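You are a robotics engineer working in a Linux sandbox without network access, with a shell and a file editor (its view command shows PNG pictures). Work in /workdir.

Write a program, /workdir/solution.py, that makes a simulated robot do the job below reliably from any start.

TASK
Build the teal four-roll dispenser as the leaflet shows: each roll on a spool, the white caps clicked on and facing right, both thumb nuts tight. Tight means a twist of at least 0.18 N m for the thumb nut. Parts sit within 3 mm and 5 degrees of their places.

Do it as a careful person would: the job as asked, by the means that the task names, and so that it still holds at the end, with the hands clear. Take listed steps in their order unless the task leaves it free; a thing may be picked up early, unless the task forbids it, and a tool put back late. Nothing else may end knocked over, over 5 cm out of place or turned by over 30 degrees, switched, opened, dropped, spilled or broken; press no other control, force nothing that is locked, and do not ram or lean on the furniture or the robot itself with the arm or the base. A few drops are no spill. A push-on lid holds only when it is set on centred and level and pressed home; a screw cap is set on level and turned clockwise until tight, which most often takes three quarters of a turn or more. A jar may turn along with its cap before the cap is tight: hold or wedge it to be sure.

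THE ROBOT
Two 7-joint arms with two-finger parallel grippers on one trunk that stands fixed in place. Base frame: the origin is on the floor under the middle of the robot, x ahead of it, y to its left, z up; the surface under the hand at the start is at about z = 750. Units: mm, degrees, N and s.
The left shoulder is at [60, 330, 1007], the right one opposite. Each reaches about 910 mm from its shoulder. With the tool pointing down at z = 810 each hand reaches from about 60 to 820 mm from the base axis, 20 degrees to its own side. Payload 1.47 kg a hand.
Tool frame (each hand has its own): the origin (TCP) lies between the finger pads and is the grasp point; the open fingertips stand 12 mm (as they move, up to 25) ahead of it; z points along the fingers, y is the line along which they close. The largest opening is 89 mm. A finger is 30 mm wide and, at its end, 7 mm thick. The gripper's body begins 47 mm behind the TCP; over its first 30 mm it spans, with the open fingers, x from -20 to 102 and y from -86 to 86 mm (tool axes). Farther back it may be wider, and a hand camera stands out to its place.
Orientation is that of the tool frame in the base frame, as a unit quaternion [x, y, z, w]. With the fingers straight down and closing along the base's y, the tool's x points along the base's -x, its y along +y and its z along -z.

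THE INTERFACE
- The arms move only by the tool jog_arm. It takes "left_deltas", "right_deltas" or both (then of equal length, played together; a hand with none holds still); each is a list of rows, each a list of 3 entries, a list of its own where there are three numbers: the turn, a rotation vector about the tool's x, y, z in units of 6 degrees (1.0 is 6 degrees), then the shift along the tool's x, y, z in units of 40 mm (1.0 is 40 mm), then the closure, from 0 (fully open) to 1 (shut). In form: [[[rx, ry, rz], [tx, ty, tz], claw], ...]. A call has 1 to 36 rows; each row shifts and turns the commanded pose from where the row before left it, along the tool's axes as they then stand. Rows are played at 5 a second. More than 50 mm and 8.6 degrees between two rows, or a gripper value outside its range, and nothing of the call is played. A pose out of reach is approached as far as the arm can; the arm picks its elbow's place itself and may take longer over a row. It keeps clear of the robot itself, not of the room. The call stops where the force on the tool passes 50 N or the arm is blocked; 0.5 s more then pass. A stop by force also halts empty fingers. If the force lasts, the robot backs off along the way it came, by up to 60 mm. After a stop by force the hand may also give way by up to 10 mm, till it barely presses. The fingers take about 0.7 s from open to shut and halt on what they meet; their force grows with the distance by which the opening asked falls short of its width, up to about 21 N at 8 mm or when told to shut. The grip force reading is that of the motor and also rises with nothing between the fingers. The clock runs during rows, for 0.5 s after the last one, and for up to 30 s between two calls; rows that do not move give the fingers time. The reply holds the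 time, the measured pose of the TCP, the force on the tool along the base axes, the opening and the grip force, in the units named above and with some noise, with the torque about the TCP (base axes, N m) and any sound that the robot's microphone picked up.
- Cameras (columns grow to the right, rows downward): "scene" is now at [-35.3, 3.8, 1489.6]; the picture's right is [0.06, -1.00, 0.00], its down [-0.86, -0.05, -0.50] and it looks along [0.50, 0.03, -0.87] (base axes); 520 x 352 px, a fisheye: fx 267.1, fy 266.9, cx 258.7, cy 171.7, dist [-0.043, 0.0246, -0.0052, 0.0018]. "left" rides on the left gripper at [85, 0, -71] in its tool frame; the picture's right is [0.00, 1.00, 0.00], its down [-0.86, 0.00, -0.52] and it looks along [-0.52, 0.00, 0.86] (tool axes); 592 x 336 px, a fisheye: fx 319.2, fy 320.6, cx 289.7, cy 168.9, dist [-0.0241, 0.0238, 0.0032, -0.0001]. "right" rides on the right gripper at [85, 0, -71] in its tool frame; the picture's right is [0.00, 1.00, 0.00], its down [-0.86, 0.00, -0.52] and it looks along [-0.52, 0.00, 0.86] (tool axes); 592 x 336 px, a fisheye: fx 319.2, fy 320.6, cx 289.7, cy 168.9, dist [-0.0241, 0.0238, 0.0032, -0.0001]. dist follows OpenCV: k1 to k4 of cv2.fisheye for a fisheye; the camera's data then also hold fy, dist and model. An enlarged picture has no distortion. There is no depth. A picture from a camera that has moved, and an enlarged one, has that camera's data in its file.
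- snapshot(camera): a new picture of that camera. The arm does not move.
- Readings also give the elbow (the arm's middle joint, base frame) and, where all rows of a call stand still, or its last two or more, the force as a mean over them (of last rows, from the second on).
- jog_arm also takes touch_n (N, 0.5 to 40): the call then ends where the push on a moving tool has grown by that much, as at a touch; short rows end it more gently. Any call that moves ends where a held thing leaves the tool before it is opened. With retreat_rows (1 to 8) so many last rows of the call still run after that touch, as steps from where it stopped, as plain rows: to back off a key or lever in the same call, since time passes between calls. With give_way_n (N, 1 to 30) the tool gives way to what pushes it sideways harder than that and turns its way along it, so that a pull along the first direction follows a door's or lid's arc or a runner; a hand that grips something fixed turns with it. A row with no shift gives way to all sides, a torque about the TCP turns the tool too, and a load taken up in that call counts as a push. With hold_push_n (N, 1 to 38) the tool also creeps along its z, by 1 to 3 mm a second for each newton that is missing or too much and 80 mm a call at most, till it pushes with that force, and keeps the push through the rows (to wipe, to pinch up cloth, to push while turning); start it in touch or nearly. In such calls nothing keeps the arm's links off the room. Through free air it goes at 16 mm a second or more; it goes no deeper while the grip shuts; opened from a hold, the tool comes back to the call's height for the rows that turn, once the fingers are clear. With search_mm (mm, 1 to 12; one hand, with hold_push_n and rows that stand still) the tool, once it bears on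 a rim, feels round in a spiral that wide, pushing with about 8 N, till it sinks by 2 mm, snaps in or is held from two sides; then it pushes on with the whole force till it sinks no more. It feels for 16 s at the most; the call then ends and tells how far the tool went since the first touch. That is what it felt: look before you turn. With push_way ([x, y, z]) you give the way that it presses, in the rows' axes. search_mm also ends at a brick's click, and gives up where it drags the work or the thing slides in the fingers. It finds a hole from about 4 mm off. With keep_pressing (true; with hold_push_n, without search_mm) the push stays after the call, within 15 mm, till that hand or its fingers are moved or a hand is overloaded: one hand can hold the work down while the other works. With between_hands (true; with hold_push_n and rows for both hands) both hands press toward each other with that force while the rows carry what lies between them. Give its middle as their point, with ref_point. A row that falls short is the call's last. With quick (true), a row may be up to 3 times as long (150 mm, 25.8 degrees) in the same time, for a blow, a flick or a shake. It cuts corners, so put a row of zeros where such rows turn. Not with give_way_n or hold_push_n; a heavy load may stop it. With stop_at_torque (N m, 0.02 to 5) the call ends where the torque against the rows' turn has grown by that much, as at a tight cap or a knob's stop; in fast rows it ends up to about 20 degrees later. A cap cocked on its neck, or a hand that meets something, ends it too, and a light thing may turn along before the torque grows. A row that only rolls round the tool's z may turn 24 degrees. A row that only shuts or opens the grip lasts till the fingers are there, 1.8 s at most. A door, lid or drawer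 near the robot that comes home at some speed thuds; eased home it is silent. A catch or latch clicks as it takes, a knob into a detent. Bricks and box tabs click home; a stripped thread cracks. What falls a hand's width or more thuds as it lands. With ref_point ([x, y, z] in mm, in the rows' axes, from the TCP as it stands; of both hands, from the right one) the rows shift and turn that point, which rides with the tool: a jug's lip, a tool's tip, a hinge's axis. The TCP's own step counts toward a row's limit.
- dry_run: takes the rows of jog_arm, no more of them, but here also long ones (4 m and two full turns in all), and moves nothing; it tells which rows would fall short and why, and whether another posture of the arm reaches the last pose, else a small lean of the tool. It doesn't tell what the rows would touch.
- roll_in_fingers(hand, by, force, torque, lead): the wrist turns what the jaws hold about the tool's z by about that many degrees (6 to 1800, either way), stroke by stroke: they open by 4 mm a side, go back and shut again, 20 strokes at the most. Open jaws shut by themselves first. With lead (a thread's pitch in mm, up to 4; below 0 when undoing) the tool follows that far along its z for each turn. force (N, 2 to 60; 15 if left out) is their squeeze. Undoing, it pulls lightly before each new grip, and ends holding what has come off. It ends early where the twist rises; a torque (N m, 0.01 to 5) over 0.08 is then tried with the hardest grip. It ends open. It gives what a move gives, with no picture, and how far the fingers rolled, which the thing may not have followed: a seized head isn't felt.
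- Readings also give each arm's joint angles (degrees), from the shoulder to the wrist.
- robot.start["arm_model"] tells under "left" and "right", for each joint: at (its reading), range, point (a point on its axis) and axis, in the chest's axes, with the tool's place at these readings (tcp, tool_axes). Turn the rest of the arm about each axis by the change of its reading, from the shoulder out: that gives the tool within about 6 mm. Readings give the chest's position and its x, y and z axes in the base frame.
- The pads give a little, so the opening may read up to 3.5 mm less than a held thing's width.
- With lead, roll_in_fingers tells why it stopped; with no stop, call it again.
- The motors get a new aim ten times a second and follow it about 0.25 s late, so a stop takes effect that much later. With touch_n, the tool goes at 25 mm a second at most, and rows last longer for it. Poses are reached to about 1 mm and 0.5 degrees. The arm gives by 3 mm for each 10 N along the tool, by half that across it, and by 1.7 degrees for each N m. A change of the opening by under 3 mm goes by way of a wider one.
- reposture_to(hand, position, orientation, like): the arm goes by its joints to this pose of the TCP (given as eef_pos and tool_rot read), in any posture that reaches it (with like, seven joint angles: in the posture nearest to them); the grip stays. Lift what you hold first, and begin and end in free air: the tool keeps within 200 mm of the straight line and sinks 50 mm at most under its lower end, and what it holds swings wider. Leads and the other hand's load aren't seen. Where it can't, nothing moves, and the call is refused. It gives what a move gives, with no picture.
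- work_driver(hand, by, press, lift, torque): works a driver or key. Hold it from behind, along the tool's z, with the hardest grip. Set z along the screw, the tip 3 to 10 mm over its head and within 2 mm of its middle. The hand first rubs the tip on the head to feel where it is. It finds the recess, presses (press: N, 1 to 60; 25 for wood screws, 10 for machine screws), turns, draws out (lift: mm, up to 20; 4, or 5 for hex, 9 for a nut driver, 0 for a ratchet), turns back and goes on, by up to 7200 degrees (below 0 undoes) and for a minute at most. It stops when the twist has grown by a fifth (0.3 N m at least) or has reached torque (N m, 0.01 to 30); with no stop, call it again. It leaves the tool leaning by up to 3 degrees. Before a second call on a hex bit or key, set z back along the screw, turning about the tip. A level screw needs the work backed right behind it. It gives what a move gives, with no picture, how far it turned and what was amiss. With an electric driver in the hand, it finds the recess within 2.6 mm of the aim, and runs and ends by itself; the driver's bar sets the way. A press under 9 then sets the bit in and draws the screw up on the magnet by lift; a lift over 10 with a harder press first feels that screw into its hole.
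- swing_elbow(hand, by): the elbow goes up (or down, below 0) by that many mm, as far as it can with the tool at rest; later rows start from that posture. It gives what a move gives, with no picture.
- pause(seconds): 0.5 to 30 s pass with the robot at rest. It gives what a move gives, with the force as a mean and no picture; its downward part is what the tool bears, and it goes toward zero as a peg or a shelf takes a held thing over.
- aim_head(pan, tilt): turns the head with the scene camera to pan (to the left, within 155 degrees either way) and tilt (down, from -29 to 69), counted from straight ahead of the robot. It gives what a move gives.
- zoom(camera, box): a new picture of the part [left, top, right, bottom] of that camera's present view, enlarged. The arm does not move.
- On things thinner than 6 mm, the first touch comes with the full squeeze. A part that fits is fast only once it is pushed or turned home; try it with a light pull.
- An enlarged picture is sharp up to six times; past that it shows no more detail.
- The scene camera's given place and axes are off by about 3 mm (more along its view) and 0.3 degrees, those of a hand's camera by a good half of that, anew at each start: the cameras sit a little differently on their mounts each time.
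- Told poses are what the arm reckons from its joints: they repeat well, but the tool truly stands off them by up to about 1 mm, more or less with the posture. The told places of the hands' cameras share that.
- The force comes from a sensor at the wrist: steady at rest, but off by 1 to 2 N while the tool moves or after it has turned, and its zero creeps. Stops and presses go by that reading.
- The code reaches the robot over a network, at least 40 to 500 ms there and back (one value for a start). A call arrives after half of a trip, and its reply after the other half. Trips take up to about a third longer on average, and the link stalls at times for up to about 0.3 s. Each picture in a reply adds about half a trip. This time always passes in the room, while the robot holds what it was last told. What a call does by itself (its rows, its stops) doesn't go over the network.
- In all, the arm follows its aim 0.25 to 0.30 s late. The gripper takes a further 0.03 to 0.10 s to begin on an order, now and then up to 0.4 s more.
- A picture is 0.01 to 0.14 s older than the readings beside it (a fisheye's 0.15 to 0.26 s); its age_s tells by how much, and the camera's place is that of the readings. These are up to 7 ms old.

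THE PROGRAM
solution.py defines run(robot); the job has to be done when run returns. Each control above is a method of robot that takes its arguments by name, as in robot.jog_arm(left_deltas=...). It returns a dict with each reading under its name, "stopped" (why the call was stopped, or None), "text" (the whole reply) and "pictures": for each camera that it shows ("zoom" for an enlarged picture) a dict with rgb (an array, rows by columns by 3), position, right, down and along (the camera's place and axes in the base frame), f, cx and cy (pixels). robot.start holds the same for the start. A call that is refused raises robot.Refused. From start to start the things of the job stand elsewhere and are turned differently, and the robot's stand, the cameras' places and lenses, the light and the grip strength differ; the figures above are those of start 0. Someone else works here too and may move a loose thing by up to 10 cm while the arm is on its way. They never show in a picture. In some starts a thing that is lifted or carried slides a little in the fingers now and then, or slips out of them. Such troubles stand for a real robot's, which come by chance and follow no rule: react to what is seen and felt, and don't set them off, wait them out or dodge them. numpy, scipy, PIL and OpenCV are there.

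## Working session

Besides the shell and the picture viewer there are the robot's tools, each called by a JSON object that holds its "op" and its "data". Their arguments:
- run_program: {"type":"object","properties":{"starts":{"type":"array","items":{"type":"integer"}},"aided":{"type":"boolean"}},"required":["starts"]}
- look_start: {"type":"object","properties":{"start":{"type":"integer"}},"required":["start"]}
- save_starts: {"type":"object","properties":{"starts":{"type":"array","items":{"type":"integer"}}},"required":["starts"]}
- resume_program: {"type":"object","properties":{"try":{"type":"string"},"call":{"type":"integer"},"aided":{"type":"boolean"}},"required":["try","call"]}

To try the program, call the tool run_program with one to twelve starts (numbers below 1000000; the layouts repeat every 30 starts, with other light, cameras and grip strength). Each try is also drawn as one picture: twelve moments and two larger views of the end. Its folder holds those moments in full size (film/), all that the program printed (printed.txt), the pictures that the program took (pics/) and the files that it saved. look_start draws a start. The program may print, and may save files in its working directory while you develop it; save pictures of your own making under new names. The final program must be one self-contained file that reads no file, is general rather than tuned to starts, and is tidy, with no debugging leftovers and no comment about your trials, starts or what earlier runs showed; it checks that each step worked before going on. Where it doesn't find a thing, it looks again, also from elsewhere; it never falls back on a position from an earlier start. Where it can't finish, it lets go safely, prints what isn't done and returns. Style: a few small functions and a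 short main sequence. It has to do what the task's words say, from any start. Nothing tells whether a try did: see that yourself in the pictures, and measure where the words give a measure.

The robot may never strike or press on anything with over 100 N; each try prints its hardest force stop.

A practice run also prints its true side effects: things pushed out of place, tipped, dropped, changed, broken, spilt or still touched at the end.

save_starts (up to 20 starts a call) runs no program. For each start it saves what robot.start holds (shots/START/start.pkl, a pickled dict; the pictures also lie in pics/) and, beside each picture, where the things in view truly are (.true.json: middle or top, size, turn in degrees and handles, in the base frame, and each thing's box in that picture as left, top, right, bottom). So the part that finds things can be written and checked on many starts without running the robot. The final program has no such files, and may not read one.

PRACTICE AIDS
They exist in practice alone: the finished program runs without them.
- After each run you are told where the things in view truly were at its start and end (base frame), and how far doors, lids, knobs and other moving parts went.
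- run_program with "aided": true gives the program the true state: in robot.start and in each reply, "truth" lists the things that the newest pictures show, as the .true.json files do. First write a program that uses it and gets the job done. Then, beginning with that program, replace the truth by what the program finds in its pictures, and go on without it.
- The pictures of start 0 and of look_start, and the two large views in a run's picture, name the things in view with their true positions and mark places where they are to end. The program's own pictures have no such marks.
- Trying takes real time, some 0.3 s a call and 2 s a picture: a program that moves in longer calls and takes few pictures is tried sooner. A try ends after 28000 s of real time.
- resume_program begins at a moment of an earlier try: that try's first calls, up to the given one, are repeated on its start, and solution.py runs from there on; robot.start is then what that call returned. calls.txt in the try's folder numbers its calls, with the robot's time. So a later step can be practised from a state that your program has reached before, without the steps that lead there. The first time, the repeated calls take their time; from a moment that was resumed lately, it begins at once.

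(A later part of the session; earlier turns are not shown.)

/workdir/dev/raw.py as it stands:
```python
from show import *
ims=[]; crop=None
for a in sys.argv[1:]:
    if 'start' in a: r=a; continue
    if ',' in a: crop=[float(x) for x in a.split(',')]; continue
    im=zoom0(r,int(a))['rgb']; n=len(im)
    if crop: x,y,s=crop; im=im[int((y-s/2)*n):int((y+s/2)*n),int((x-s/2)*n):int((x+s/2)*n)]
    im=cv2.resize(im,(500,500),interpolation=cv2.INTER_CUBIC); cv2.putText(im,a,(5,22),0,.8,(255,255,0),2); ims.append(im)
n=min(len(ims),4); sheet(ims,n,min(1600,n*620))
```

{"op": "run_program", "data": {"starts": [3010,3009,3004,25,23,1015,1020,1023], "aided": true}}

```text
start 3010: the program ran to its end; ended at 353 s after 163 calls; force stops 0; side effects: none; picture: runs/061_start3010/film.png
truly, at the start (base frame, mm): reel support middle [762.0, -122.0, 785.0], turned 180.0 degrees; reel support middle [720.0, -122.0, 785.0], turned 180.0 degrees; reel support middle [678.0, -122.0, 785.0], turned 180.0 degrees; tape spool middle [640.0, 133.0, 771.0], turned 180.0 degrees; orange tape roll middle [687.0, 29.0, 759.0], turned 155.0 degrees; tape spool middle [570.0, 133.0, 771.0], turned -180.0 degrees; green tape roll middle [321.0, 125.0, 759.0], turned -146.0 degrees; tape spool middle [500.0, 133.0, 771.0], turned -180.0 degrees; cream tape roll middle [744.0, 139.0, 759.0], turned 133.0 degrees; tape spool middle [430.0, 133.0, 771.0], turned -180.0 degrees; blue tape roll middle [782.0, 18.0, 759.0], turned -41.0 degrees; tear plate middle [534.0, 72.0, 764.0], turned -176.0 degrees; spool cap middle [323.0, 43.0, 765.0], turned -180.0 degrees; spool cap middle [323.0, -27.0, 765.0], turned 180.0 degrees; spool cap middle [323.0, -97.0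, 765.0], turned 180.0 degrees; spool cap middle [326.0, -198.0, 761.0], turned 74.0 degrees
truly, at the end (base frame, mm): reel support middle [491.0, -109.0, 787.0], turned 180.0 degrees; reel support middle [577.0, -110.0, 787.0], turned 180.0 degrees; reel support middle [534.0, -110.0, 787.0], turned 180.0 degrees; tape spool middle [640.0, 133.0, 771.0], turned 180.0 degrees; orange tape roll middle [687.0, 29.0, 759.0], turned 155.0 degrees; tape spool middle [570.0, 133.0, 771.0], turned -180.0 degrees; green tape roll middle [321.0, 125.0, 759.0], turned -146.0 degrees; tape spool middle [500.0, 133.0, 771.0], turned -180.0 degrees; cream tape roll middle [744.0, 139.0, 759.0], turned 133.0 degrees; tape spool middle [430.0, 133.0, 771.0], turned -180.0 degrees; blue tape roll middle [782.0, 18.0, 759.0], turned -41.0 degrees; tear plate middle [534.0, -10.0, 807.0], turned 180.0 degrees; spool cap middle [323.0, 43.0, 765.0], turned -180.0 degrees; spool cap middle [323.0, -27.0, 765.0], turned 180.0 degrees; spool cap middle [323.0, -97.0, 765.0], turned 180.0 degrees; spool cap middle [326.0, -198.0, 761.0], turned 74.0 degrees

start 3009: the program ran to its end; ended at 277 s after 163 calls; force stops 0; side effects: none; picture: runs/061_start3009/film.png
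truly, at the start (base frame, mm): reel support middle [762.0, -222.0, 785.0], turned 180.0 degrees; reel support middle [720.0, -222.0, 785.0], turned 180.0 degrees; reel support middle [678.0, -222.0, 785.0], turned 180.0 degrees; tape spool middle [640.0, 33.0, 771.0], turned 180.0 degrees; orange tape roll middle [677.0, -82.0, 759.0], turned -178.0 degrees; tape spool middle [570.0, 33.0, 771.0], turned 180.0 degrees; green tape roll middle [299.0, 88.0, 759.0], turned -130.0 degrees; tape spool middle [485.0, 77.0, 765.0], turned -163.0 degrees; cream tape roll middle [793.0, 9.0, 759.0], turned 180.0 degrees; tape spool middle [392.0, 40.0, 765.0], turned -91.0 degrees; blue tape roll middle [782.0, -82.0, 759.0], turned -122.0 degrees; tear plate middle [535.0, -39.0, 764.0], turned 180.0 degrees; spool cap middle [323.0, -57.0, 765.0], turned 180.0 degrees; spool cap middle [323.0, -127.0, 765.0], turned 180.0 degrees; spool cap middle [323.0, -197.0, 765.0], turned 180.0 degrees; spool cap middle [300.0, -266.0, 761.0], turned 114.0 degrees
truly, at the end (base frame, mm): reel support middle [535.0, -209.0, 787.0], turned -180.0 degrees; reel support middle [578.0, -209.0, 787.0], turned -180.0 degrees; reel support middle [492.0, -209.0, 787.0], turned -179.0 degrees; tape spool middle [640.0, 33.0, 771.0], turned 180.0 degrees; orange tape roll middle [677.0, -82.0, 759.0], turned -178.0 degrees; tape spool middle [570.0, 33.0, 771.0], turned 180.0 degrees; green tape roll middle [299.0, 88.0, 759.0], turned -130.0 degrees; tape spool middle [485.0, 77.0, 765.0], turned -163.0 degrees; cream tape roll middle [793.0, 9.0, 759.0], turned 180.0 degrees; tape spool middle [392.0, 40.0, 765.0], turned -91.0 degrees; blue tape roll middle [782.0, -82.0, 759.0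], turned -122.0 degrees; tear plate middle [535.0, -110.0, 807.0], turned -180.0 degrees; spool cap middle [323.0, -57.0, 765.0], turned 180.0 degrees; spool cap middle [323.0, -127.0, 765.0], turned 180.0 degrees; spool cap middle [323.0, -197.0, 765.0], turned 180.0 degrees; spool cap middle [300.0, -266.0, 761.0], turned 114.0 degrees

start 3004: the program ran to its end; ended at 327 s after 173 calls; force stops 0; side effects: none; picture: runs/061_start3004/film.png
truly, at the start (base frame, mm): reel support middle [762.0, -172.0, 785.0], turned 180.0 degrees; reel support middle [720.0, -172.0, 785.0], turned 180.0 degrees; reel support middle [678.0, -172.0, 785.0], turned 180.0 degrees; tape spool middle [640.0, 83.0, 771.0], turned 180.0 degrees; orange tape roll middle [710.0, 10.0, 759.0], turned -179.0 degrees; tape spool middle [570.0, 83.0, 771.0], turned 180.0 degrees; green tape roll middle [301.0, 93.0, 759.0], turned 121.0 degrees; tape spool middle [500.0, 83.0, 771.0], turned 180.0 degrees; cream tape roll middle [796.0, 33.0, 759.0], turned -60.0 degrees; tape spool middle [430.0, 83.0, 771.0], turned 180.0 degrees; blue tape roll middle [810.0, -68.0, 759.0], turned 75.0 degrees; tear plate middle [540.0, 18.0, 764.0], turned 179.0 degrees; spool cap middle [323.0, -7.0, 765.0], turned 180.0 degrees; spool cap middle [323.0, -77.0, 765.0], turned 180.0 degrees; spool cap middle [323.0, -147.0, 765.0], turned 180.0 degrees; spool cap middle [294.0, -245.0, 760.0], turned 61.0 degrees
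truly, at the end (base frame, mm): reel support middle [492.0, -159.0, 787.0], turned -179.0 degrees; reel support middle [578.0, -159.0, 787.0], turned -180.0 degrees; reel support middle [535.0, -159.0, 787.0], turned 180.0 degrees; tape spool middle [640.0, 83.0, 771.0], turned 180.0 degrees; orange tape roll middle [710.0, 10.0, 759.0], turned -179.0 degrees; tape spool middle [570.0, 83.0, 771.0], turned 180.0 degrees; green tape roll middle [301.0, 93.0, 759.0], turned 121.0 degrees; tape spool middle [500.0, 83.0, 771.0], turned 180.0 degrees; cream tape roll middle [796.0, 33.0, 759.0], turned -60.0 degrees; tape spool middle [430.0, 83.0, 771.0], turned 180.0 degrees; blue tape roll middle [810.0, -68.0, 759.0], turned 75.0 degrees; tear plate middle [536.0, -60.0, 807.0], turned 180.0 degrees; spool cap middle [323.0, -7.0, 765.0], turned 180.0 degrees; spool cap middle [323.0, -77.0, 765.0], turned 180.0 degrees; spool cap middle [323.0, -147.0, 765.0], turned 180.0 degrees; spool cap middle [294.0, -245.0, 760.0], turned 61.0 degrees

start 25: the program ran to its end; ended at 370 s after 203 calls; force stops 0; side effects: none; picture: runs/061_start25/film.png
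truly, at the start (base frame, mm): reel support middle [762.0, -122.0, 785.0], turned 180.0 degrees; reel support middle [720.0, -122.0, 785.0], turned 180.0 degrees; reel support middle [678.0, -122.0, 785.0], turned 180.0 degrees; tape spool middle [640.0, 133.0, 771.0], turned 180.0 degrees; orange tape roll middle [665.0, 53.0, 759.0], turned 177.0 degrees; tape spool middle [570.0, 133.0, 771.0], turned 180.0 degrees; green tape roll middle [323.0, 145.0, 759.0], turned -174.0 degrees; tape spool middle [500.0, 133.0, 771.0], turned 180.0 degrees; cream tape roll middle [770.0, 70.0, 759.0], turned -43.0 degrees; tape spool middle [412.0, 161.0, 766.0], turned -77.0 degrees; blue tape roll middle [778.0, -33.0, 759.0], turned -19.0 degrees; tear plate middle [494.0, 66.0, 764.0], turned -175.0 degrees; spool cap middle [323.0, 43.0, 765.0], turned 180.0 degrees; spool cap middle [323.0, -27.0, 765.0], turned 180.0 degrees; spool cap middle [300.0, -123.0, 761.0], turned 77.0 degrees; spool cap middle [331.0, -238.0, 759.0], turned 15.0 degrees
truly, at the end (base frame, mm): reel support middle [492.0, -109.0, 787.0], turned -180.0 degrees; reel support middle [578.0, -109.0, 787.0], turned -179.0 degrees; reel support middle [535.0, -109.0, 787.0], turned -180.0 degrees; tape spool middle [640.0, 133.0, 771.0], turned 180.0 degrees; orange tape roll middle [665.0, 53.0, 759.0], turned 177.0 degrees; tape spool middle [570.0, 133.0, 771.0], turned 180.0 degrees; green tape roll middle [323.0, 145.0, 759.0], turned -174.0 degrees; tape spool middle [500.0, 133.0, 771.0], turned 180.0 degrees; cream tape roll middle [770.0, 70.0, 759.0], turned -43.0 degrees; tape spool middle [412.0, 161.0, 766.0], turned -77.0 degrees; blue tape roll middle [778.0, -33.0, 759.0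], turned -19.0 degrees; tear plate middle [536.0, -10.0, 807.0], turned -180.0 degrees; spool cap middle [323.0, 43.0, 765.0], turned 180.0 degrees; spool cap middle [323.0, -27.0, 765.0], turned 180.0 degrees; spool cap middle [300.0, -123.0, 761.0], turned 77.0 degrees; spool cap middle [331.0, -238.0, 759.0], turned 15.0 degrees

start 23: the program ran to its end; ended at 315 s after 167 calls; force stops 0; side effects: none; picture: runs/061_start23/film.png
truly, at the start (base frame, mm): reel support middle [762.0, -122.0, 785.0], turned 180.0 degrees; reel support middle [720.0, -122.0, 785.0], turned 180.0 degrees; reel support middle [678.0, -122.0, 785.0], turned 180.0 degrees; tape spool middle [640.0, 133.0, 771.0], turned 180.0 degrees; orange tape roll middle [685.0, -15.0, 759.0], turned -177.0 degrees; tape spool middle [570.0, 133.0, 771.0], turned -180.0 degrees; green tape roll middle [316.0, 138.0, 759.0], turned 1.0 degrees; tape spool middle [500.0, 133.0, 771.0], turned -180.0 degrees; cream tape roll middle [772.0, 105.0, 759.0], turned -45.0 degrees; tape spool middle [430.0, 133.0, 771.0], turned -180.0 degrees; blue tape roll middle [796.0, -15.0, 759.0], turned -94.0 degrees; tear plate middle [516.0, 75.0, 764.0], turned -178.0 degrees; spool cap middle [323.0, 43.0, 765.0], turned -180.0 degrees; spool cap middle [323.0, -27.0, 765.0], turned 180.0 degrees; spool cap middle [323.0, -97.0, 765.0], turned 180.0 degrees; spool cap middle [323.0, -167.0, 765.0], turned -180.0 degrees
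truly, at the end (base frame, mm): reel support middle [492.0, -109.0, 787.0], turned -179.0 degrees; reel support middle [578.0, -109.0, 787.0], turned 180.0 degrees; reel support middle [535.0, -109.0, 787.0], turned -179.0 degrees; tape spool middle [640.0, 133.0, 771.0], turned 180.0 degrees; orange tape roll middle [685.0, -15.0, 759.0], turned -177.0 degrees; tape spool middle [570.0, 133.0, 771.0], turned -180.0 degrees; green tape roll middle [316.0, 138.0, 759.0], turned 1.0 degrees; tape spool middle [500.0, 133.0, 771.0], turned -180.0 degrees; cream tape roll middle [772.0, 105.0, 759.0], turned -45.0 degrees; tape spool middle [430.0, 133.0, 771.0], turned -180.0 degrees; blue tape roll middle [796.0, -15.0, 759.0], turned -94.0 degrees; tear plate middle [535.0, -9.0, 807.0], turned -180.0 degrees; spool cap middle [323.0, 43.0, 765.0], turned -180.0 degrees; spool cap middle [323.0, -27.0, 765.0], turned 180.0 degrees; spool cap middle [323.0, -97.0, 765.0], turned 180.0 degrees; spool cap middle [323.0, -167.0, 765.0], turned -180.0 degrees

start 1015: the program ran to its end; ended at 321 s after 165 calls; force stops 0; side effects: none; picture: runs/061_start1015/film.png
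truly, at the start (base frame, mm): reel support middle [762.0, -122.0, 785.0], turned 180.0 degrees; reel support middle [720.0, -122.0, 785.0], turned 180.0 degrees; reel support middle [678.0, -122.0, 785.0], turned 180.0 degrees; tape spool middle [640.0, 133.0, 771.0], turned 180.0 degrees; orange tape roll middle [665.0, 53.0, 759.0], turned 177.0 degrees; tape spool middle [570.0, 133.0, 771.0], turned -180.0 degrees; green tape roll middle [323.0, 145.0, 759.0], turned -174.0 degrees; tape spool middle [500.0, 133.0, 771.0], turned -180.0 degrees; cream tape roll middle [769.0, 71.0, 759.0], turned -43.0 degrees; tape spool middle [412.0, 162.0, 766.0], turned -77.0 degrees; blue tape roll middle [778.0, -33.0, 759.0], turned -19.0 degrees; tear plate middle [494.0, 66.0, 764.0], turned -175.0 degrees; spool cap middle [323.0, 43.0, 765.0], turned -180.0 degrees; spool cap middle [323.0, -27.0, 765.0], turned 180.0 degrees; spool cap middle [300.0, -123.0, 761.0], turned 77.0 degrees; spool cap middle [331.0, -238.0, 759.0], turned 15.0 degrees
truly, at the end (base frame, mm): reel support middle [492.0, -109.0, 787.0], turned -179.0 degrees; reel support middle [578.0, -109.0, 787.0], turned -179.0 degrees; reel support middle [535.0, -109.0, 787.0], turned -179.0 degrees; tape spool middle [640.0, 133.0, 771.0], turned 180.0 degrees; orange tape roll middle [665.0, 53.0, 759.0], turned 177.0 degrees; tape spool middle [570.0, 133.0, 771.0], turned -180.0 degrees; green tape roll middle [323.0, 145.0, 759.0], turned -174.0 degrees; tape spool middle [500.0, 133.0, 771.0], turned -180.0 degrees; cream tape roll middle [769.0, 71.0, 759.0], turned -43.0 degrees; tape spool middle [412.0, 162.0, 766.0], turned -77.0 degrees; blue tape roll middle [778.0, -33.0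, 759.0], turned -19.0 degrees; tear plate middle [535.0, -8.0, 807.0], turned -180.0 degrees; spool cap middle [323.0, 43.0, 765.0], turned -180.0 degrees; spool cap middle [323.0, -27.0, 765.0], turned 180.0 degrees; spool cap middle [300.0, -123.0, 761.0], turned 77.0 degrees; spool cap middle [331.0, -238.0, 759.0], turned 15.0 degrees

start 1020: the program ran to its end; ended at 302 s after 171 calls; force stops 0; side effects: none; picture: runs/061_start1020/film.png
truly, at the start (base frame, mm): reel support middle [762.0, -122.0, 785.0], turned 180.0 degrees; reel support middle [720.0, -122.0, 785.0], turned 180.0 degrees; reel support middle [678.0, -122.0, 785.0], turned 180.0 degrees; tape spool middle [640.0, 133.0, 771.0], turned 180.0 degrees; orange tape roll middle [708.0, -33.0, 759.0], turned 180.0 degrees; tape spool middle [570.0, 133.0, 771.0], turned 180.0 degrees; green tape roll middle [298.0, 154.0, 759.0], turned -84.0 degrees; tape spool middle [497.0, 165.0, 765.0], turned 69.0 degrees; cream tape roll middle [817.0, 111.0, 759.0], turned -124.0 degrees; tape spool middle [430.0, 133.0, 771.0], turned 180.0 degrees; blue tape roll middle [794.0, -39.0, 759.0], turned -103.0 degrees; tear plate middle [533.0, 59.0, 764.0], turned 172.0 degrees; spool cap middle [323.0, 43.0, 765.0], turned 180.0 degrees; spool cap middle [323.0, -27.0, 765.0], turned 180.0 degrees; spool cap middle [323.0, -97.0, 765.0], turned 180.0 degrees; spool cap middle [299.0, -162.0, 761.0], turned -174.0 degrees
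truly, at the end (base frame, mm): reel support middle [492.0, -109.0, 787.0], turned -180.0 degrees; reel support middle [578.0, -109.0, 787.0], turned -180.0 degrees; reel support middle [535.0, -109.0, 787.0], turned -180.0 degrees; tape spool middle [640.0, 133.0, 771.0], turned 180.0 degrees; orange tape roll middle [708.0, -33.0, 759.0], turned 180.0 degrees; tape spool middle [570.0, 133.0, 771.0], turned 180.0 degrees; green tape roll middle [298.0, 154.0, 759.0], turned -84.0 degrees; tape spool middle [497.0, 165.0, 765.0], turned 69.0 degrees; cream tape roll middle [817.0, 111.0, 759.0], turned -124.0 degrees; tape spool middle [430.0, 133.0, 771.0], turned 180.0 degrees; blue tape roll middle [794.0, -39.0, 759.0], turned -103.0 degrees; tear plate middle [536.0, -9.0, 807.0], turned -180.0 degrees; spool cap middle [323.0, 43.0, 765.0], turned 180.0 degrees; spool cap middle [323.0, -27.0, 765.0], turned 180.0 degrees; spool cap middle [323.0, -97.0, 765.0], turned 180.0 degrees; spool cap middle [299.0, -162.0, 761.0], turned -174.0 degrees

start 1023: the program ran to its end; ended at 271 s after 161 calls; force stops 0; side effects: none; picture: runs/061_start1023/film.png
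truly, at the start (base frame, mm): reel support middle [762.0, -122.0, 785.0], turned 180.0 degrees; reel support middle [720.0, -122.0, 785.0], turned 180.0 degrees; reel support middle [678.0, -122.0, 785.0], turned 180.0 degrees; tape spool middle [640.0, 133.0, 771.0], turned 180.0 degrees; orange tape roll middle [682.0, 53.0, 759.0], turned -180.0 degrees; tape spool middle [570.0, 133.0, 771.0], turned -180.0 degrees; green tape roll middle [333.0, 127.0, 759.0], turned 6.0 degrees; tape spool middle [500.0, 133.0, 771.0], turned -180.0 degrees; cream tape roll middle [759.0, 163.0, 759.0], turned -17.0 degrees; tape spool middle [430.0, 133.0, 771.0], turned -180.0 degrees; blue tape roll middle [776.0, 46.0, 759.0], turned -148.0 degrees; tear plate middle [535.0, 61.0, 764.0], turned 180.0 degrees; spool cap middle [323.0, 43.0, 765.0], turned -180.0 degrees; spool cap middle [323.0, -27.0, 765.0], turned 180.0 degrees; spool cap middle [323.0, -97.0, 765.0], turned 180.0 degrees; spool cap middle [323.0, -167.0, 765.0], turned -180.0 degrees
truly, at the end (base frame, mm): reel support middle [492.0, -109.0, 787.0], turned 180.0 degrees; reel support middle [578.0, -109.0, 787.0], turned -180.0 degrees; reel support middle [535.0, -109.0, 787.0], turned -180.0 degrees; tape spool middle [640.0, 133.0, 771.0], turned 180.0 degrees; orange tape roll middle [682.0, 53.0, 759.0], turned -180.0 degrees; tape spool middle [570.0, 133.0, 771.0], turned -180.0 degrees; green tape roll middle [333.0, 127.0, 759.0], turned 6.0 degrees; tape spool middle [500.0, 133.0, 771.0], turned -180.0 degrees; cream tape roll middle [759.0, 163.0, 759.0], turned -17.0 degrees; tape spool middle [430.0, 133.0, 771.0], turned -180.0 degrees; blue tape roll middle [776.0, 46.0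, 759.0], turned -148.0 degrees; tear plate middle [536.0, -9.0, 807.0], turned -179.0 degrees; spool cap middle [323.0, 43.0, 765.0], turned -180.0 degrees; spool cap middle [323.0, -27.0, 765.0], turned 180.0 degrees; spool cap middle [323.0, -97.0, 765.0], turned 180.0 degrees; spool cap middle [323.0, -167.0, 765.0], turned -180.0 degrees
```

```bash
cd /workdir; for d in runs/061_*; do echo "== $d"; sed -n '/STEP tear plate/,$p' $d/log.txt | grep -v "plan\|touch_n=6\|STEP\|see base\|target\|SHORT" | cut -c1-135; done
```

```text
== runs/061_start1015
c138 z20   see tear plate 0.79 [495.3  65.8 763.9] t0.6 moved [-1.1 -0.3  0. ] ERR [ 1.3 -0.2 -0.1] t0
c140 z20    jog_ touch_n=8 [525.2  68.1 782.1] F [0.  0.  0.1] w 35.7
c149 z21   see tear plate 0.70 [536.8 -43.9 840.3] t0.4 moved [ 1.8  0.2 -1.5] ERR [ 2.8  0.1 -1.7] t1
c149 z21   rail [535.3  -8.9 807. ] yaw -0.11
c151 z21    jog_ touch_n=4 [563.3  -9.2 840.1] F [ 0.2  0.1 -0.5] w 24.1 row 9: touch
c152 z21    jog_ hold_push_n=5 [565.1  -8.4 834.8] F [ 4.2 -0.1  0. ] w 24.1
c153 z21    jog_ hold_push_n=5 search_mm=3 [565.7  -8.8 829.8] F [ 1.3 -0.8  2.2] w 24.1 the left went: [0.6, -0.1, -0.5]
c157 z22   see tear plate 0.76 [536.8  -7.9 806.7] t0.6 moved [ 1.4  0.9 -0.3] ERR [ 1.8  0.1 -0.3] t0
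c158 z22    jog_ [565.3  -8.7 878.5] F [ 0.2  0.1 -0.1] w 0.0
c160 z22    jog_ touch_n=8 [536.9  -8.2 833.4] F [-0.7  0.2  4.3] w 0.0
c161 z22    jog_ [537.   -8.2 880.1] F [ 0.5 -0.1 -0.1] w 0.0
The dispenser is built.
c165 z22 END t=320 cpu=89 mem=288MB
== runs/061_start1020
c139 z20   see tear plate 0.74 [532.6  59.1 764.2] t0.8 moved [-0.3  1.9  0.4] ERR [-0.4  0.1  0.2] t0
c141 z20    jog_ touch_n=8 [532.2  58.7 782.7] F [0.  0.3 0.1] w 35.7
c149 z21   see tear plate 0.70 [535.7 -45.4 838.7] t0.1 moved [-0.1  0.  -3.4] ERR [-0.3  0.6 -0.3] t0
c149 z21   rail [534.3  -8.8 807. ] yaw 0.14
c149 z21 DROP bias 7
c151 z21    jog_ touch_n=4 [534.5  -9.9 844.2] F [ 0.1  0.  -1.3] w 23.9 row 8: touch
c152 z21    jog_ hold_push_n=5 [534.8 -10.9 841.9] F [-0.3  0.7  3. ] w 23.9
c153 z21    jog_ hold_push_n=5 search_mm=3 [534.6 -10.1 837.2] F [0.  0.  1.2] w 23.9 the left went: [-0.3, 0.7, -4.5] row 8: sank
c157 z22   see tear plate 0.76 [535.1 -45.1 843.3] t5.4 moved [-0.1  0.   1. ] ERR [-0.9 -0.1  0.3] t6
c157 z22   rail [534.1  -8.7 806.9] yaw 0.18
c159 z22    jog_ touch_n=4 [537.1  -9.2 830.2] F [0.2 0.  0.4] w 23.9 row 17: touch
c163 z23   weak tear plate 0.32 [526.6  -8.7 806.9]
c163 z23   see tear plate 0.77 [535.3  -9.2 806.9] t0.1 moved [ 1.2 -0.5 -0. ] ERR [-0.7 -0.2 -0.1] t0
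c164 z23    jog_ [536.3  -8.7 880.7] F [-0.3  0.2 -0.1] w 0.0
c166 z23    jog_ touch_n=8 [535.3  -9.5 833.5] F [-0.6  0.6  3.8] w 0.0
c167 z23    jog_ [535.4  -9.2 881.6] F [ 0.2  0.  -0.3] w 0.0
The dispenser is built.
c171 z23 END t=302 cpu=88 mem=289MB
== runs/061_start1023
c135 z20   see tear plate 0.77 [534.9  60.8 764.3] t0.3 moved [ 0.4  0.7 -0.1] ERR [-0.1 -0.2  0.3] t0
c137 z20    jog_ touch_n=8 [535.1  61.6 783.1] F [-0.1  0.   0.1] w 35.5
c145 z21   see tear plate 0.68 [536.1 -45.3 841.5] t0.7 moved [ 0.1 -0.  -0.7] ERR [ 0.1 -0.3 -0.5] t0
c145 z21   rail [535.1  -9.3 806.9] yaw -0.21
c145 z21 DROP bias 7
c147 z21    jog_ touch_n=4 [535.1  -7.7 839.6] F [ 0.3  0.3 -1.2] w 24.1 row 10: touch
c148 z21    jog_ hold_push_n=5 [535.6  -8.  836.7] F [-0.4  0.7  3.3] w 24.1
c149 z21    jog_ hold_push_n=5 search_mm=3 [534.4  -9.5 830.2] F [ 0.2 -0.6  0.8] w 24.1 the left went: [-1.0, -1.3, -6.6] row 8: sank
c153 z22   see tear plate 0.69 [536.5  -9.  806.5] t0.2 moved [ 1.4  0.3 -0.4] ERR [ 0.5 -0.  -0.5] t0
c154 z22    jog_ [534.5  -9.7 880.3] F [-0.1  0.2  0.3] w 0.0
c156 z22    jog_ touch_n=8 [536.1  -8.9 833.3] F [-2.1  1.9  6.1] w 0.0
c157 z22    jog_ [536.4  -9.  880.1] F [ 0.1 -0.3  0.5] w 0.0
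The dispenser is built.
c161 z22 END t=271 cpu=86 mem=294MB
== runs/061_start23
c142 z21   see tear plate 0.74 [515.8  75.2 763.3] t0.5 moved [-2.1  0.7 -0.6] ERR [-0.2  0.2 -0.7] t0
c144 z21    jog_ touch_n=8 [530.3  75.6 781.3] F [ 0.  -0.1  0.2] w 36.1
c153 z22   see tear plate 0.75 [534.9 -44.4 843.3] t0.6 moved [-0.5  0.   0.7] ERR [-0.1  0.6  0.3] t1
c153 z22   rail [534.3  -8.8 806.6] yaw 0.22
c155 z22    jog_ touch_n=4 [548.9  -8.9 828.2] F [-0.1  0.2  0.1] w 23.9 row 17: touch
c159 z23   weak tear plate 0.35 [525.3  -8.8 806.6]
c159 z23   see tear plate 0.71 [533.6  -9.  806.3] t0.1 moved [-0.7 -0.3 -0.2] ERR [-1.4 -0.  -0.7] t0
c160 z23    jog_ [549.3  -9.2 878.3] F [0.1 0.1 0.1] w 0.0
c162 z23    jog_ touch_n=8 [533.6  -9.  832.5] F [-1.1  1.1  3.3] w 0.0
c163 z23    jog_ [533.8  -9.  880.3] F [-0.1  0.  -0.3] w 0.0
The dispenser is built.
c167 z23 END t=315 cpu=88 mem=288MB
== runs/061_start25
c139 z20   see tear plate 0.77 [494.9  66.6 763.8] t0.8 moved [ 0.8  1.5 -0.4] ERR [ 0.9  0.6 -0.2] t0
c141 z20    jog_ touch_n=8 [524.8  69.8 782. ] F [-0.2 -0.2 -0.1] w 35.8
c150 z21   see tear plate 0.73 [535.9 -45.7 839.7] t0.2 moved [ 1.3  0.  -1. ] ERR [ 1.9  1.3 -1.3] t1
c150 z21   rail [535.3  -8.1 806.2] yaw 0.12
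c150 z21 DROP bias 20
c152 z21    jog_ touch_n=4 [564.5  -6.4 839.6] F [-0.3  0.3  0.4] w 24.0 row 10: touch
c156 z22   weak tear plate 0.28 [535.3  -8.1 806.2]
c156 z22   see tear plate 0.64 [537.4  -7.2 812.6] t4.7 moved [2.1 0.9 6.4] ERR [ 3.4  0.8 -3.4] t5
tear plate: it does not sit right
c172 z25 SEEK tear plate 0.75 [534  -8 814] t7 
c177 z26   see tear plate 0.72 [533.7  -8.8 815.6] t8.1 moved [-0.2 -0.6  1.1] ERR [-0.3 -0.8 -0.4] t5
c179 z27   see tear plate 0.68 [533.7  -8.8 815.5] t7.9 moved [ 0.  -0.  -0.1] ERR [-0.3 -0.8 -0.5] t5
c181 z27    jog_ touch_n=8 [531.8  -6.6 833. ] F [-0.3  0.1  0.1] w 35.5
c189 z28   see tear plate 0.76 [535.5 -46.1 839.1] t2.8 moved [ 0.3  0.1 -2.3] ERR [-0.5 -0.1 -1.9] t6
c189 z28   rail [534.9  -9.3 806.4] yaw 0.10
c191 z28    jog_ touch_n=4 [535.2  -7.8 830.9] F [ 0.4 -0.1 -0.1] w 24.0 row 16: touch
c195 z29   weak tear plate 0.31 [519.9  -9.3 806.4]
c195 z29   see tear plate 0.73 [534.6 -10.  806.2] t0.5 moved [-0.3 -0.6 -0.2] ERR [-1.4  0.  -0.8] t0
c196 z29    jog_ [535.   -6.  880.9] F [-0.2 -0.2  0.1] w 0.0
c198 z29    jog_ touch_n=8 [535.   -9.9 833.3] F [-1.   0.9  4.5] w 0.0
c199 z29    jog_ [534.6  -9.9 880.2] F [ 0.   0.2 -0.5] w 0.0
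The dispenser is built.
c203 z29 END t=370 cpu=121 mem=294MB
== runs/061_start3004
c148 z22   see tear plate 0.73 [540.7  17.5 764.1] t0.8 moved [-3.1  1.1 -0.1] ERR [ 0.7 -0.5  0.1] t0
c150 z22    jog_ touch_n=8 [540.6  17.9 782.6] F [0.6 0.  0.2] w 35.6
c159 z23   see tear plate 0.67 [536.2 -93.9 841.7] t0.6 moved [ 0.1 -0.2 -0.3] ERR [ 0.2  0.1 -0.3] t0
c159 z23   rail [535.1 -58.8 806.9] yaw 0.02
c159 z23 DROP bias 20
c161 z23    jog_ touch_n=4 [534.8 -60.3 839.7] F [ 0.4  0.2 -0.5] w 24.0 row 10: touch
c165 z24   see tear plate 0.77 [535.3 -59.4 806.8] t0.1 moved [ 0.3 -0.6 -0.1] ERR [ 0.3 -0.4 -0.2] t0
c166 z24    jog_ [534.9 -60.1 889.6] F [0.  0.2 0. ] w 0.0
c168 z24    jog_ touch_n=8 [535.9 -59.5 833.2] F [-0.9  1.   4.9] w 0.0
c169 z24    jog_ [535.1 -59.3 880.8] F [-0.6  0.4  0.2] w 0.0
The dispenser is built.
c173 z24 END t=326 cpu=89 mem=295MB
== runs/061_start3009
c138 z20   see tear plate 0.75 [535.2 -39.  764. ] t0.5 moved [0.2 0.8 0.1] ERR [0.2 0.  0. ] t0
c140 z20    jog_ touch_n=8 [534.5 -38.9 781.6] F [0.1 0.1 0.3] w 35.9
c149 z21   see tear plate 0.67 [ 534.9 -144.5  840.4] t0.7 moved [-0.  -0.1 -1. ] ERR [ 0.9  0.5 -0.6] t0
c149 z21   rail [ 534.9 -108.6  806.7] yaw 0.16
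c151 z21    jog_ touch_n=4 [ 534.3 -108.7  829.5] F [-0.3  0.   0.3] w 23.9 row 17: touch
c155 z22   see tear plate 0.74 [ 534.6 -109.6  805.9] t0.7 moved [-0.3 -1.1 -0.7] ERR [ 0.6  0.4 -1.1] t0
c156 z22    jog_ [ 534.4 -108.7  879.5] F [0.1 0.1 0.1] w 0.0
c158 z22    jog_ touch_n=8 [ 534.8 -110.1  833.5] F [-1.   1.6  5.6] w 0.0
c159 z22    jog_ [ 534.4 -110.1  880.1] F [ 0.1  0.2 -0.1] w 0.0
The dispenser is built.
c163 z22 END t=277 cpu=86 mem=295MB
== runs/061_start3010
c139 z20   see tear plate 0.75 [533.8  72.2 762.8] t0.5 moved [-1.4  2.7 -1.2] ERR [-0.2  0.2 -1.2] t0
c141 z20    jog_ touch_n=8 [534.1  72.3 781.1] F [ 0.3 -0.3  0.5] w 35.5
c149 z21   see tear plate 0.70 [536.6 -45.5 840.6] t1.3 moved [ 0.9 -0.  -1.6] ERR [ 0.6  0.5 -3.4] t1
c149 z21   rail [534.4  -9.2 806.2] yaw -0.44
c151 z21    jog_ touch_n=4 [534.2  -9.3 828.9] F [ 1.1 -0.6  0.6] w 24.0 row 17: touch
c155 z22   see tear plate 0.71 [533.3  -9.5 804.9] t0.3 moved [-1.1 -0.3 -1.3] ERR [-0.7  0.5 -2.1] t0
c156 z22    jog_ [533.5  -8.9 878.5] F [ 0.2 -0.2 -0.1] w 0.0
c158 z22    jog_ touch_n=8 [533.6 -10.1 832.6] F [-1.8  1.2  4.4] w 0.0
c159 z22    jog_ [533.   -9.1 878.5] F [-0.2  0.  -0.3] w 0.0
The dispenser is built.
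c163 z22 END t=353 cpu=83 mem=296MB
```

```bash
cd /workdir && cat src/*.py > finals/v4.py; for f in runs/0[3-9]*/log.txt; do grep -B4 -A1 "did not close" $f | grep -A3 -B1 "plan.*spool.*36.4 $" | grep -v "^--" | grep -B3 -A1 "did not close" | sed "s|^|${f:5:14} |" | cut -c1-175; done; python dev/raw.py 059_start3000 .5,.5,.7 34 35 36 37 38 39 059_start3008 34 35 36 37 38 39 40 41 42 43 2>&1 | tail -1
```

```text
034_start17/lo c916 z124   see spool 0.42 [767.6 -14.8 779.2] t6.5 moved [ 0.6 -0.4 -2. ] ERR [163.4  93.6 -32.1] t90
034_start17/lo c916 z124   plan 32.2 right spool [766.5 -14.6 801.3] z [ 0.3  0.3 -0.9] cam [0.6 0.7 0.4] w 36.4 
034_start17/lo c918 z124    jog_ touch_n=8 [765.8 -14.2 801.2] F [0.1 0.1 0. ] w 48.6
034_start17/lo cream reel: the fingers did not close on it
034_start17/lo c947 z127 SEEK spool 0.38 [775. -16. 779.] t9 MISSING
034_start17/lo --
034_start17/lo c1487 z203   see spool 0.41 [785.3 -23.3 783. ] t19.0 moved [-3.  -1.8 -1.1] ERR [182.3  87.1 -28. ] t90
034_start17/lo c1487 z203   plan 34.7 left spool [780.2 -26.4 804.4] z [ 0.3 -0.2 -0.9] cam [ 0.2 -0.9  0.3] w 36.4 
034_start17/lo c1489 z203    jog_ touch_n=8 [779.5 -25.4 804.7] F [ 0.  -0.1  0.1] w 48.6
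034_start17/lo blue reel: the fingers did not close on it
034_start17/lo c1509 z206 SEEK spool 0.46 [783. -19. 769.] t10 ERR [179.   89.2 -42.5] t90
034_start17/lo --
034_start17/lo c1609 z220   see spool 0.50 [784.5 -24.  777.3] t12.4 moved [ 2.6 -2.5 -4.1] ERR [180.5  83.8 -33.9] t90
034_start17/lo c1609 z220   plan 41.3 left spool [782.8 -16.8 798.2] z [ 0.2 -0.6 -0.7] cam [ 0.4 -0.6  0.7] w 36.4 
034_start17/lo c1611 z220    jog_ touch_n=8 [782.6 -16.9 798.6] F [-0.1  0.5 -0.1] w 48.6
034_start17/lo blue reel: the fingers did not close on it
034_start17/lo c1639 z223 SEEK spool 0.40 [788. -35. 760.] t23 ERR [181.6  74.6 -50.5] t90
034_start17/lo --
034_start17/lo c1718 z232   see spool 0.43 [780.4 -27.7 780.8] t12.9 moved [ 1.9  5.2 -3.3] ERR [176.   82.5 -30.4] t90
034_start17/lo c1718 z232   plan 30.1 left spool [773.7 -28.9 803.1] z [ 0.6 -0.1 -0.8] cam [ 0.7 -0.4  0.6] w 36.4 
034_start17/lo c1720 z232    jog_ touch_n=8 [773.6 -28.5 803.8] F [0.  0.  0.4] w 48.3
034_start17/lo blue reel: the fingers did not close on it
034_start17/lo c1728 z233   weak spool 0.34 [493.  130.6 774. ]
043_start9/log c1554 z229   see spool 0.46 [779.3 -81.3 780.5] t15.6 moved [  1.   -2.9 -10.4] ERR [174.9 126.9 -30.6] t90
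043_start9/log c1554 z229   plan 35.7 left spool [778.8 -75.7 803.1] z [ 0.3 -0.5 -0.8] cam [ 0.7 -0.5  0.5] w 36.4 
043_start9/log c1556 z229    jog_ touch_n=8 [778.4 -75.8 802.9] F [-0.3  0.3 -0.1] w 48.8
043_start9/log making the cream reel: the fingers did not close on it
043_start9/log c1576 z232 SEEK spool 0.36 [779 -88 808] t7 ERR [176.7 120.   -3.4] t90 MISSING spool
046_start1005/ c2202 z403   see spool 0.42 [725.8 -23.3 790.3] t17.3 moved [ 0.7  1.2 -0. ] ERR [122.4  85.5 -20.8] t90
046_start1005/ c2202 z403   plan 18.6 left spool [720.7 -22.7 806.8] z [ 0.3 -0.  -1. ] cam [ 0.9 -0.2  0.3] w 36.4 
046_start1005/ c2204 z403    jog_ touch_n=8 [721.2 -22.7 807.1] F [ 0.   0.3 -0.2] w 48.6
046_start1005/ making the blue reel: the fingers did not close on it
046_start1005/ c2205 z403 STEP clearing the hands t=4644 cpu=1295
```

View /workdir/pics/m.png

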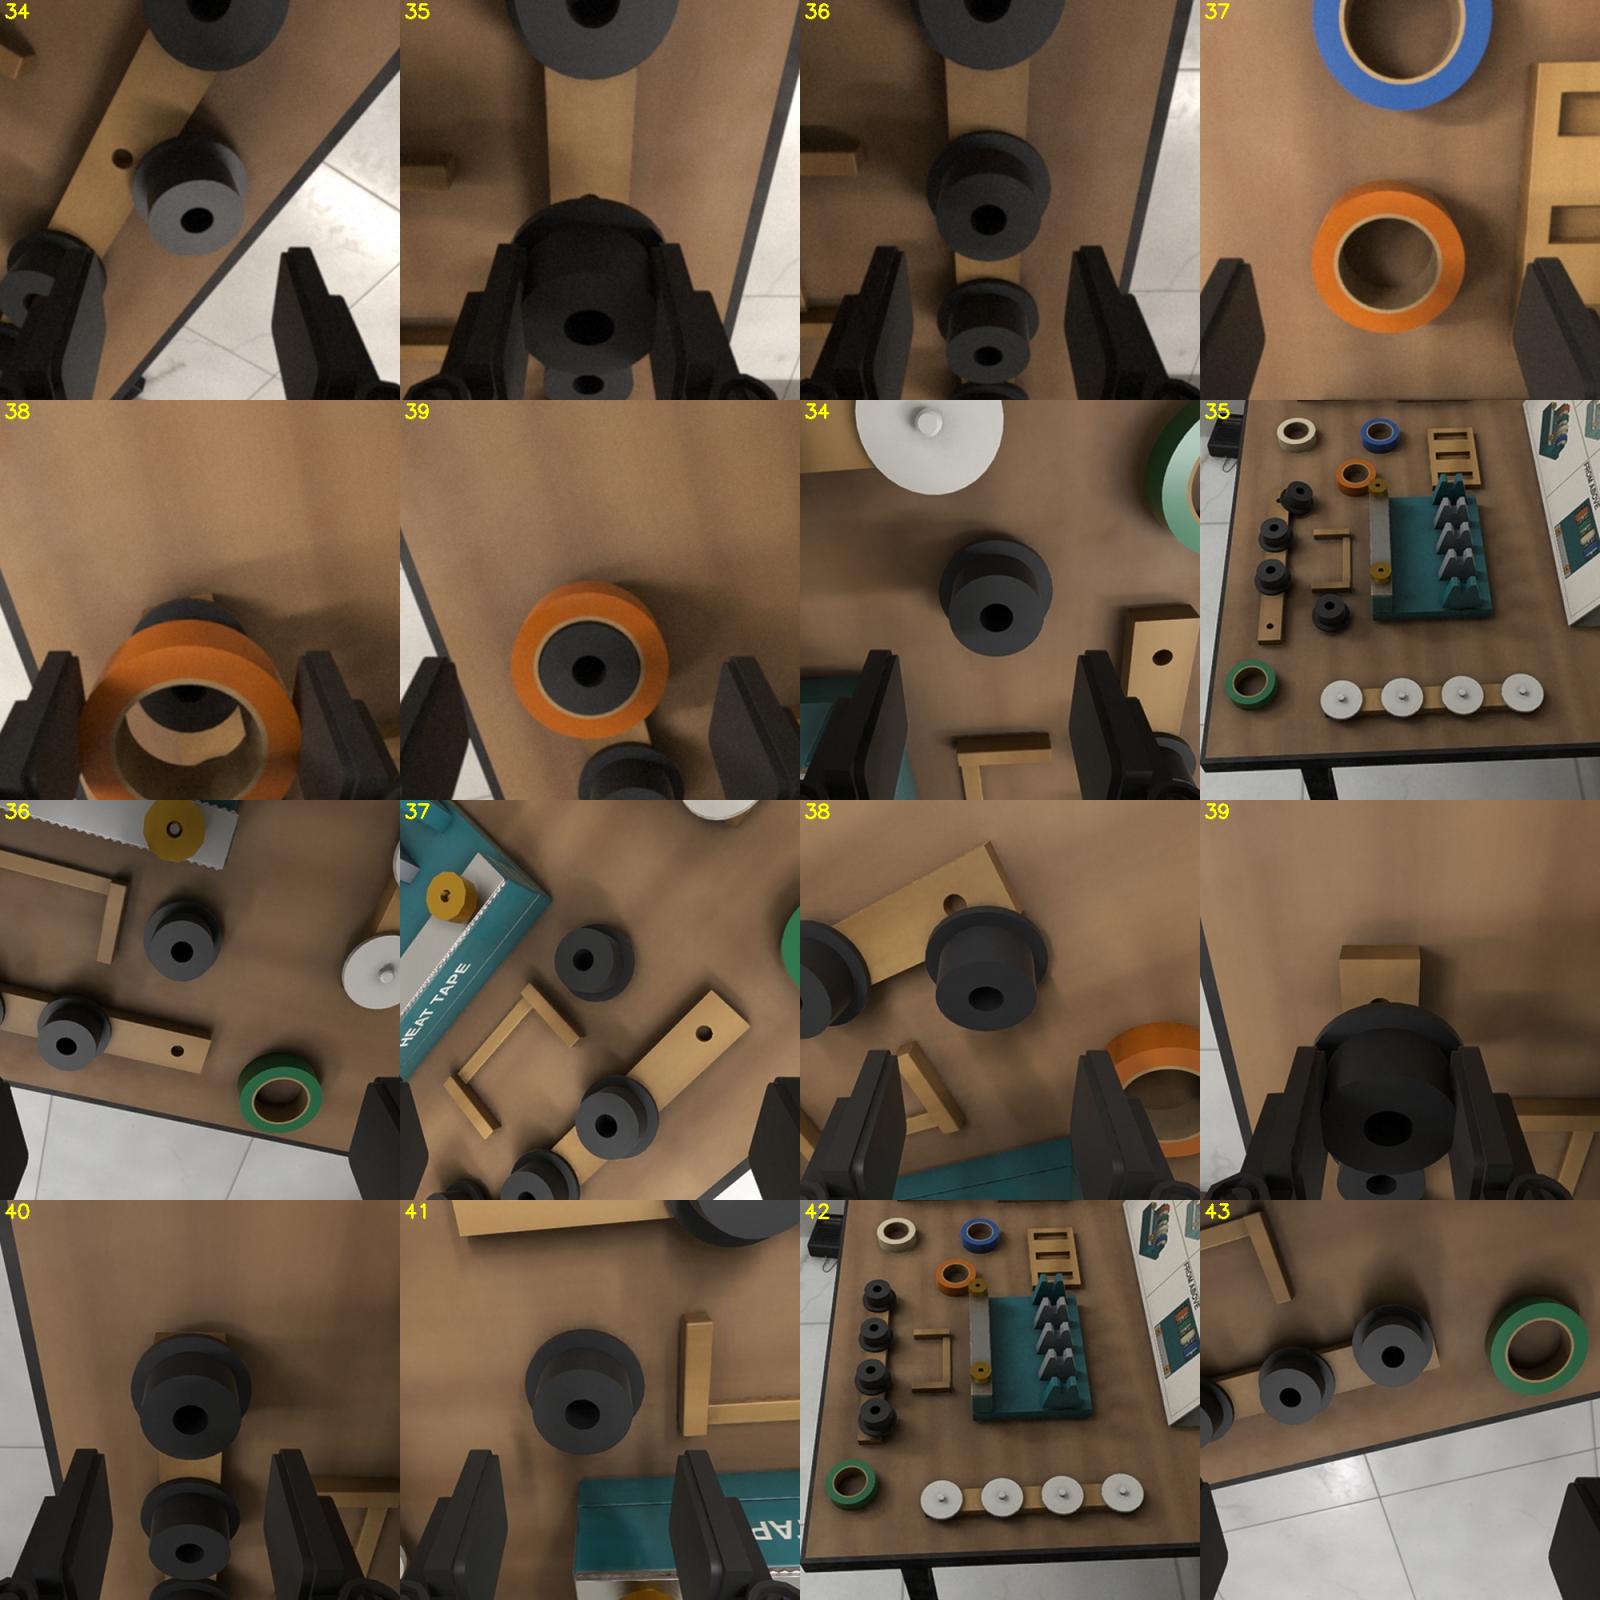

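```bash
cd /workdir && zz(){ grep zoom runs/$1/calls.txt | awk '{printf "%s:%s ", NR-1,$1}' | tr ' ' '\n' | sed -n "$2p" | tr '\n' ' '; echo; }; zz 059_start3008 33,38; zz 059_start3000 39,46; zz 059_start3002 55,75; sed -n '232,250p' runs/059_start3008/calls.txt | awk '{printf "%s:%s:%s ", $1,$2,substr($4,1,3)}'; python dev/raw.py 059_start3000 .5,.5,.8 40 41 42 44 059_start3002 58 59 60 61 62 63 64 65 2>&1 | tail -1
```

```text
32:232 33:236 34:242 35:251 36:257 37:261 
38:279 39:287 40:296 41:299 42:310 43:318 44:322 45:326 
54:394 55:402 56:414 57:424 58:430 59:437 60:448 61:456 62:464 63:476 64:479 65:485 66:489 67:494 68:498 69:503 70:505 71:514 72:520 73:534 74:544 
232:684.3:zoo 233:686.7:rep 234:687.9:rep 235:689.1:rep 236:689.3:zoo 237:692.6:jog 238:694.8:rep 239:696.2:rep 240:697.6:rep 241:698.9:pau 242:699.0:zoo 243:702.1:rep 244:705.2:jog 245:706.7:jog 246:708.2:jog 247:709.7:jog 248:711.4:rep 249:712.9:rep 250:715.1:rep 
```

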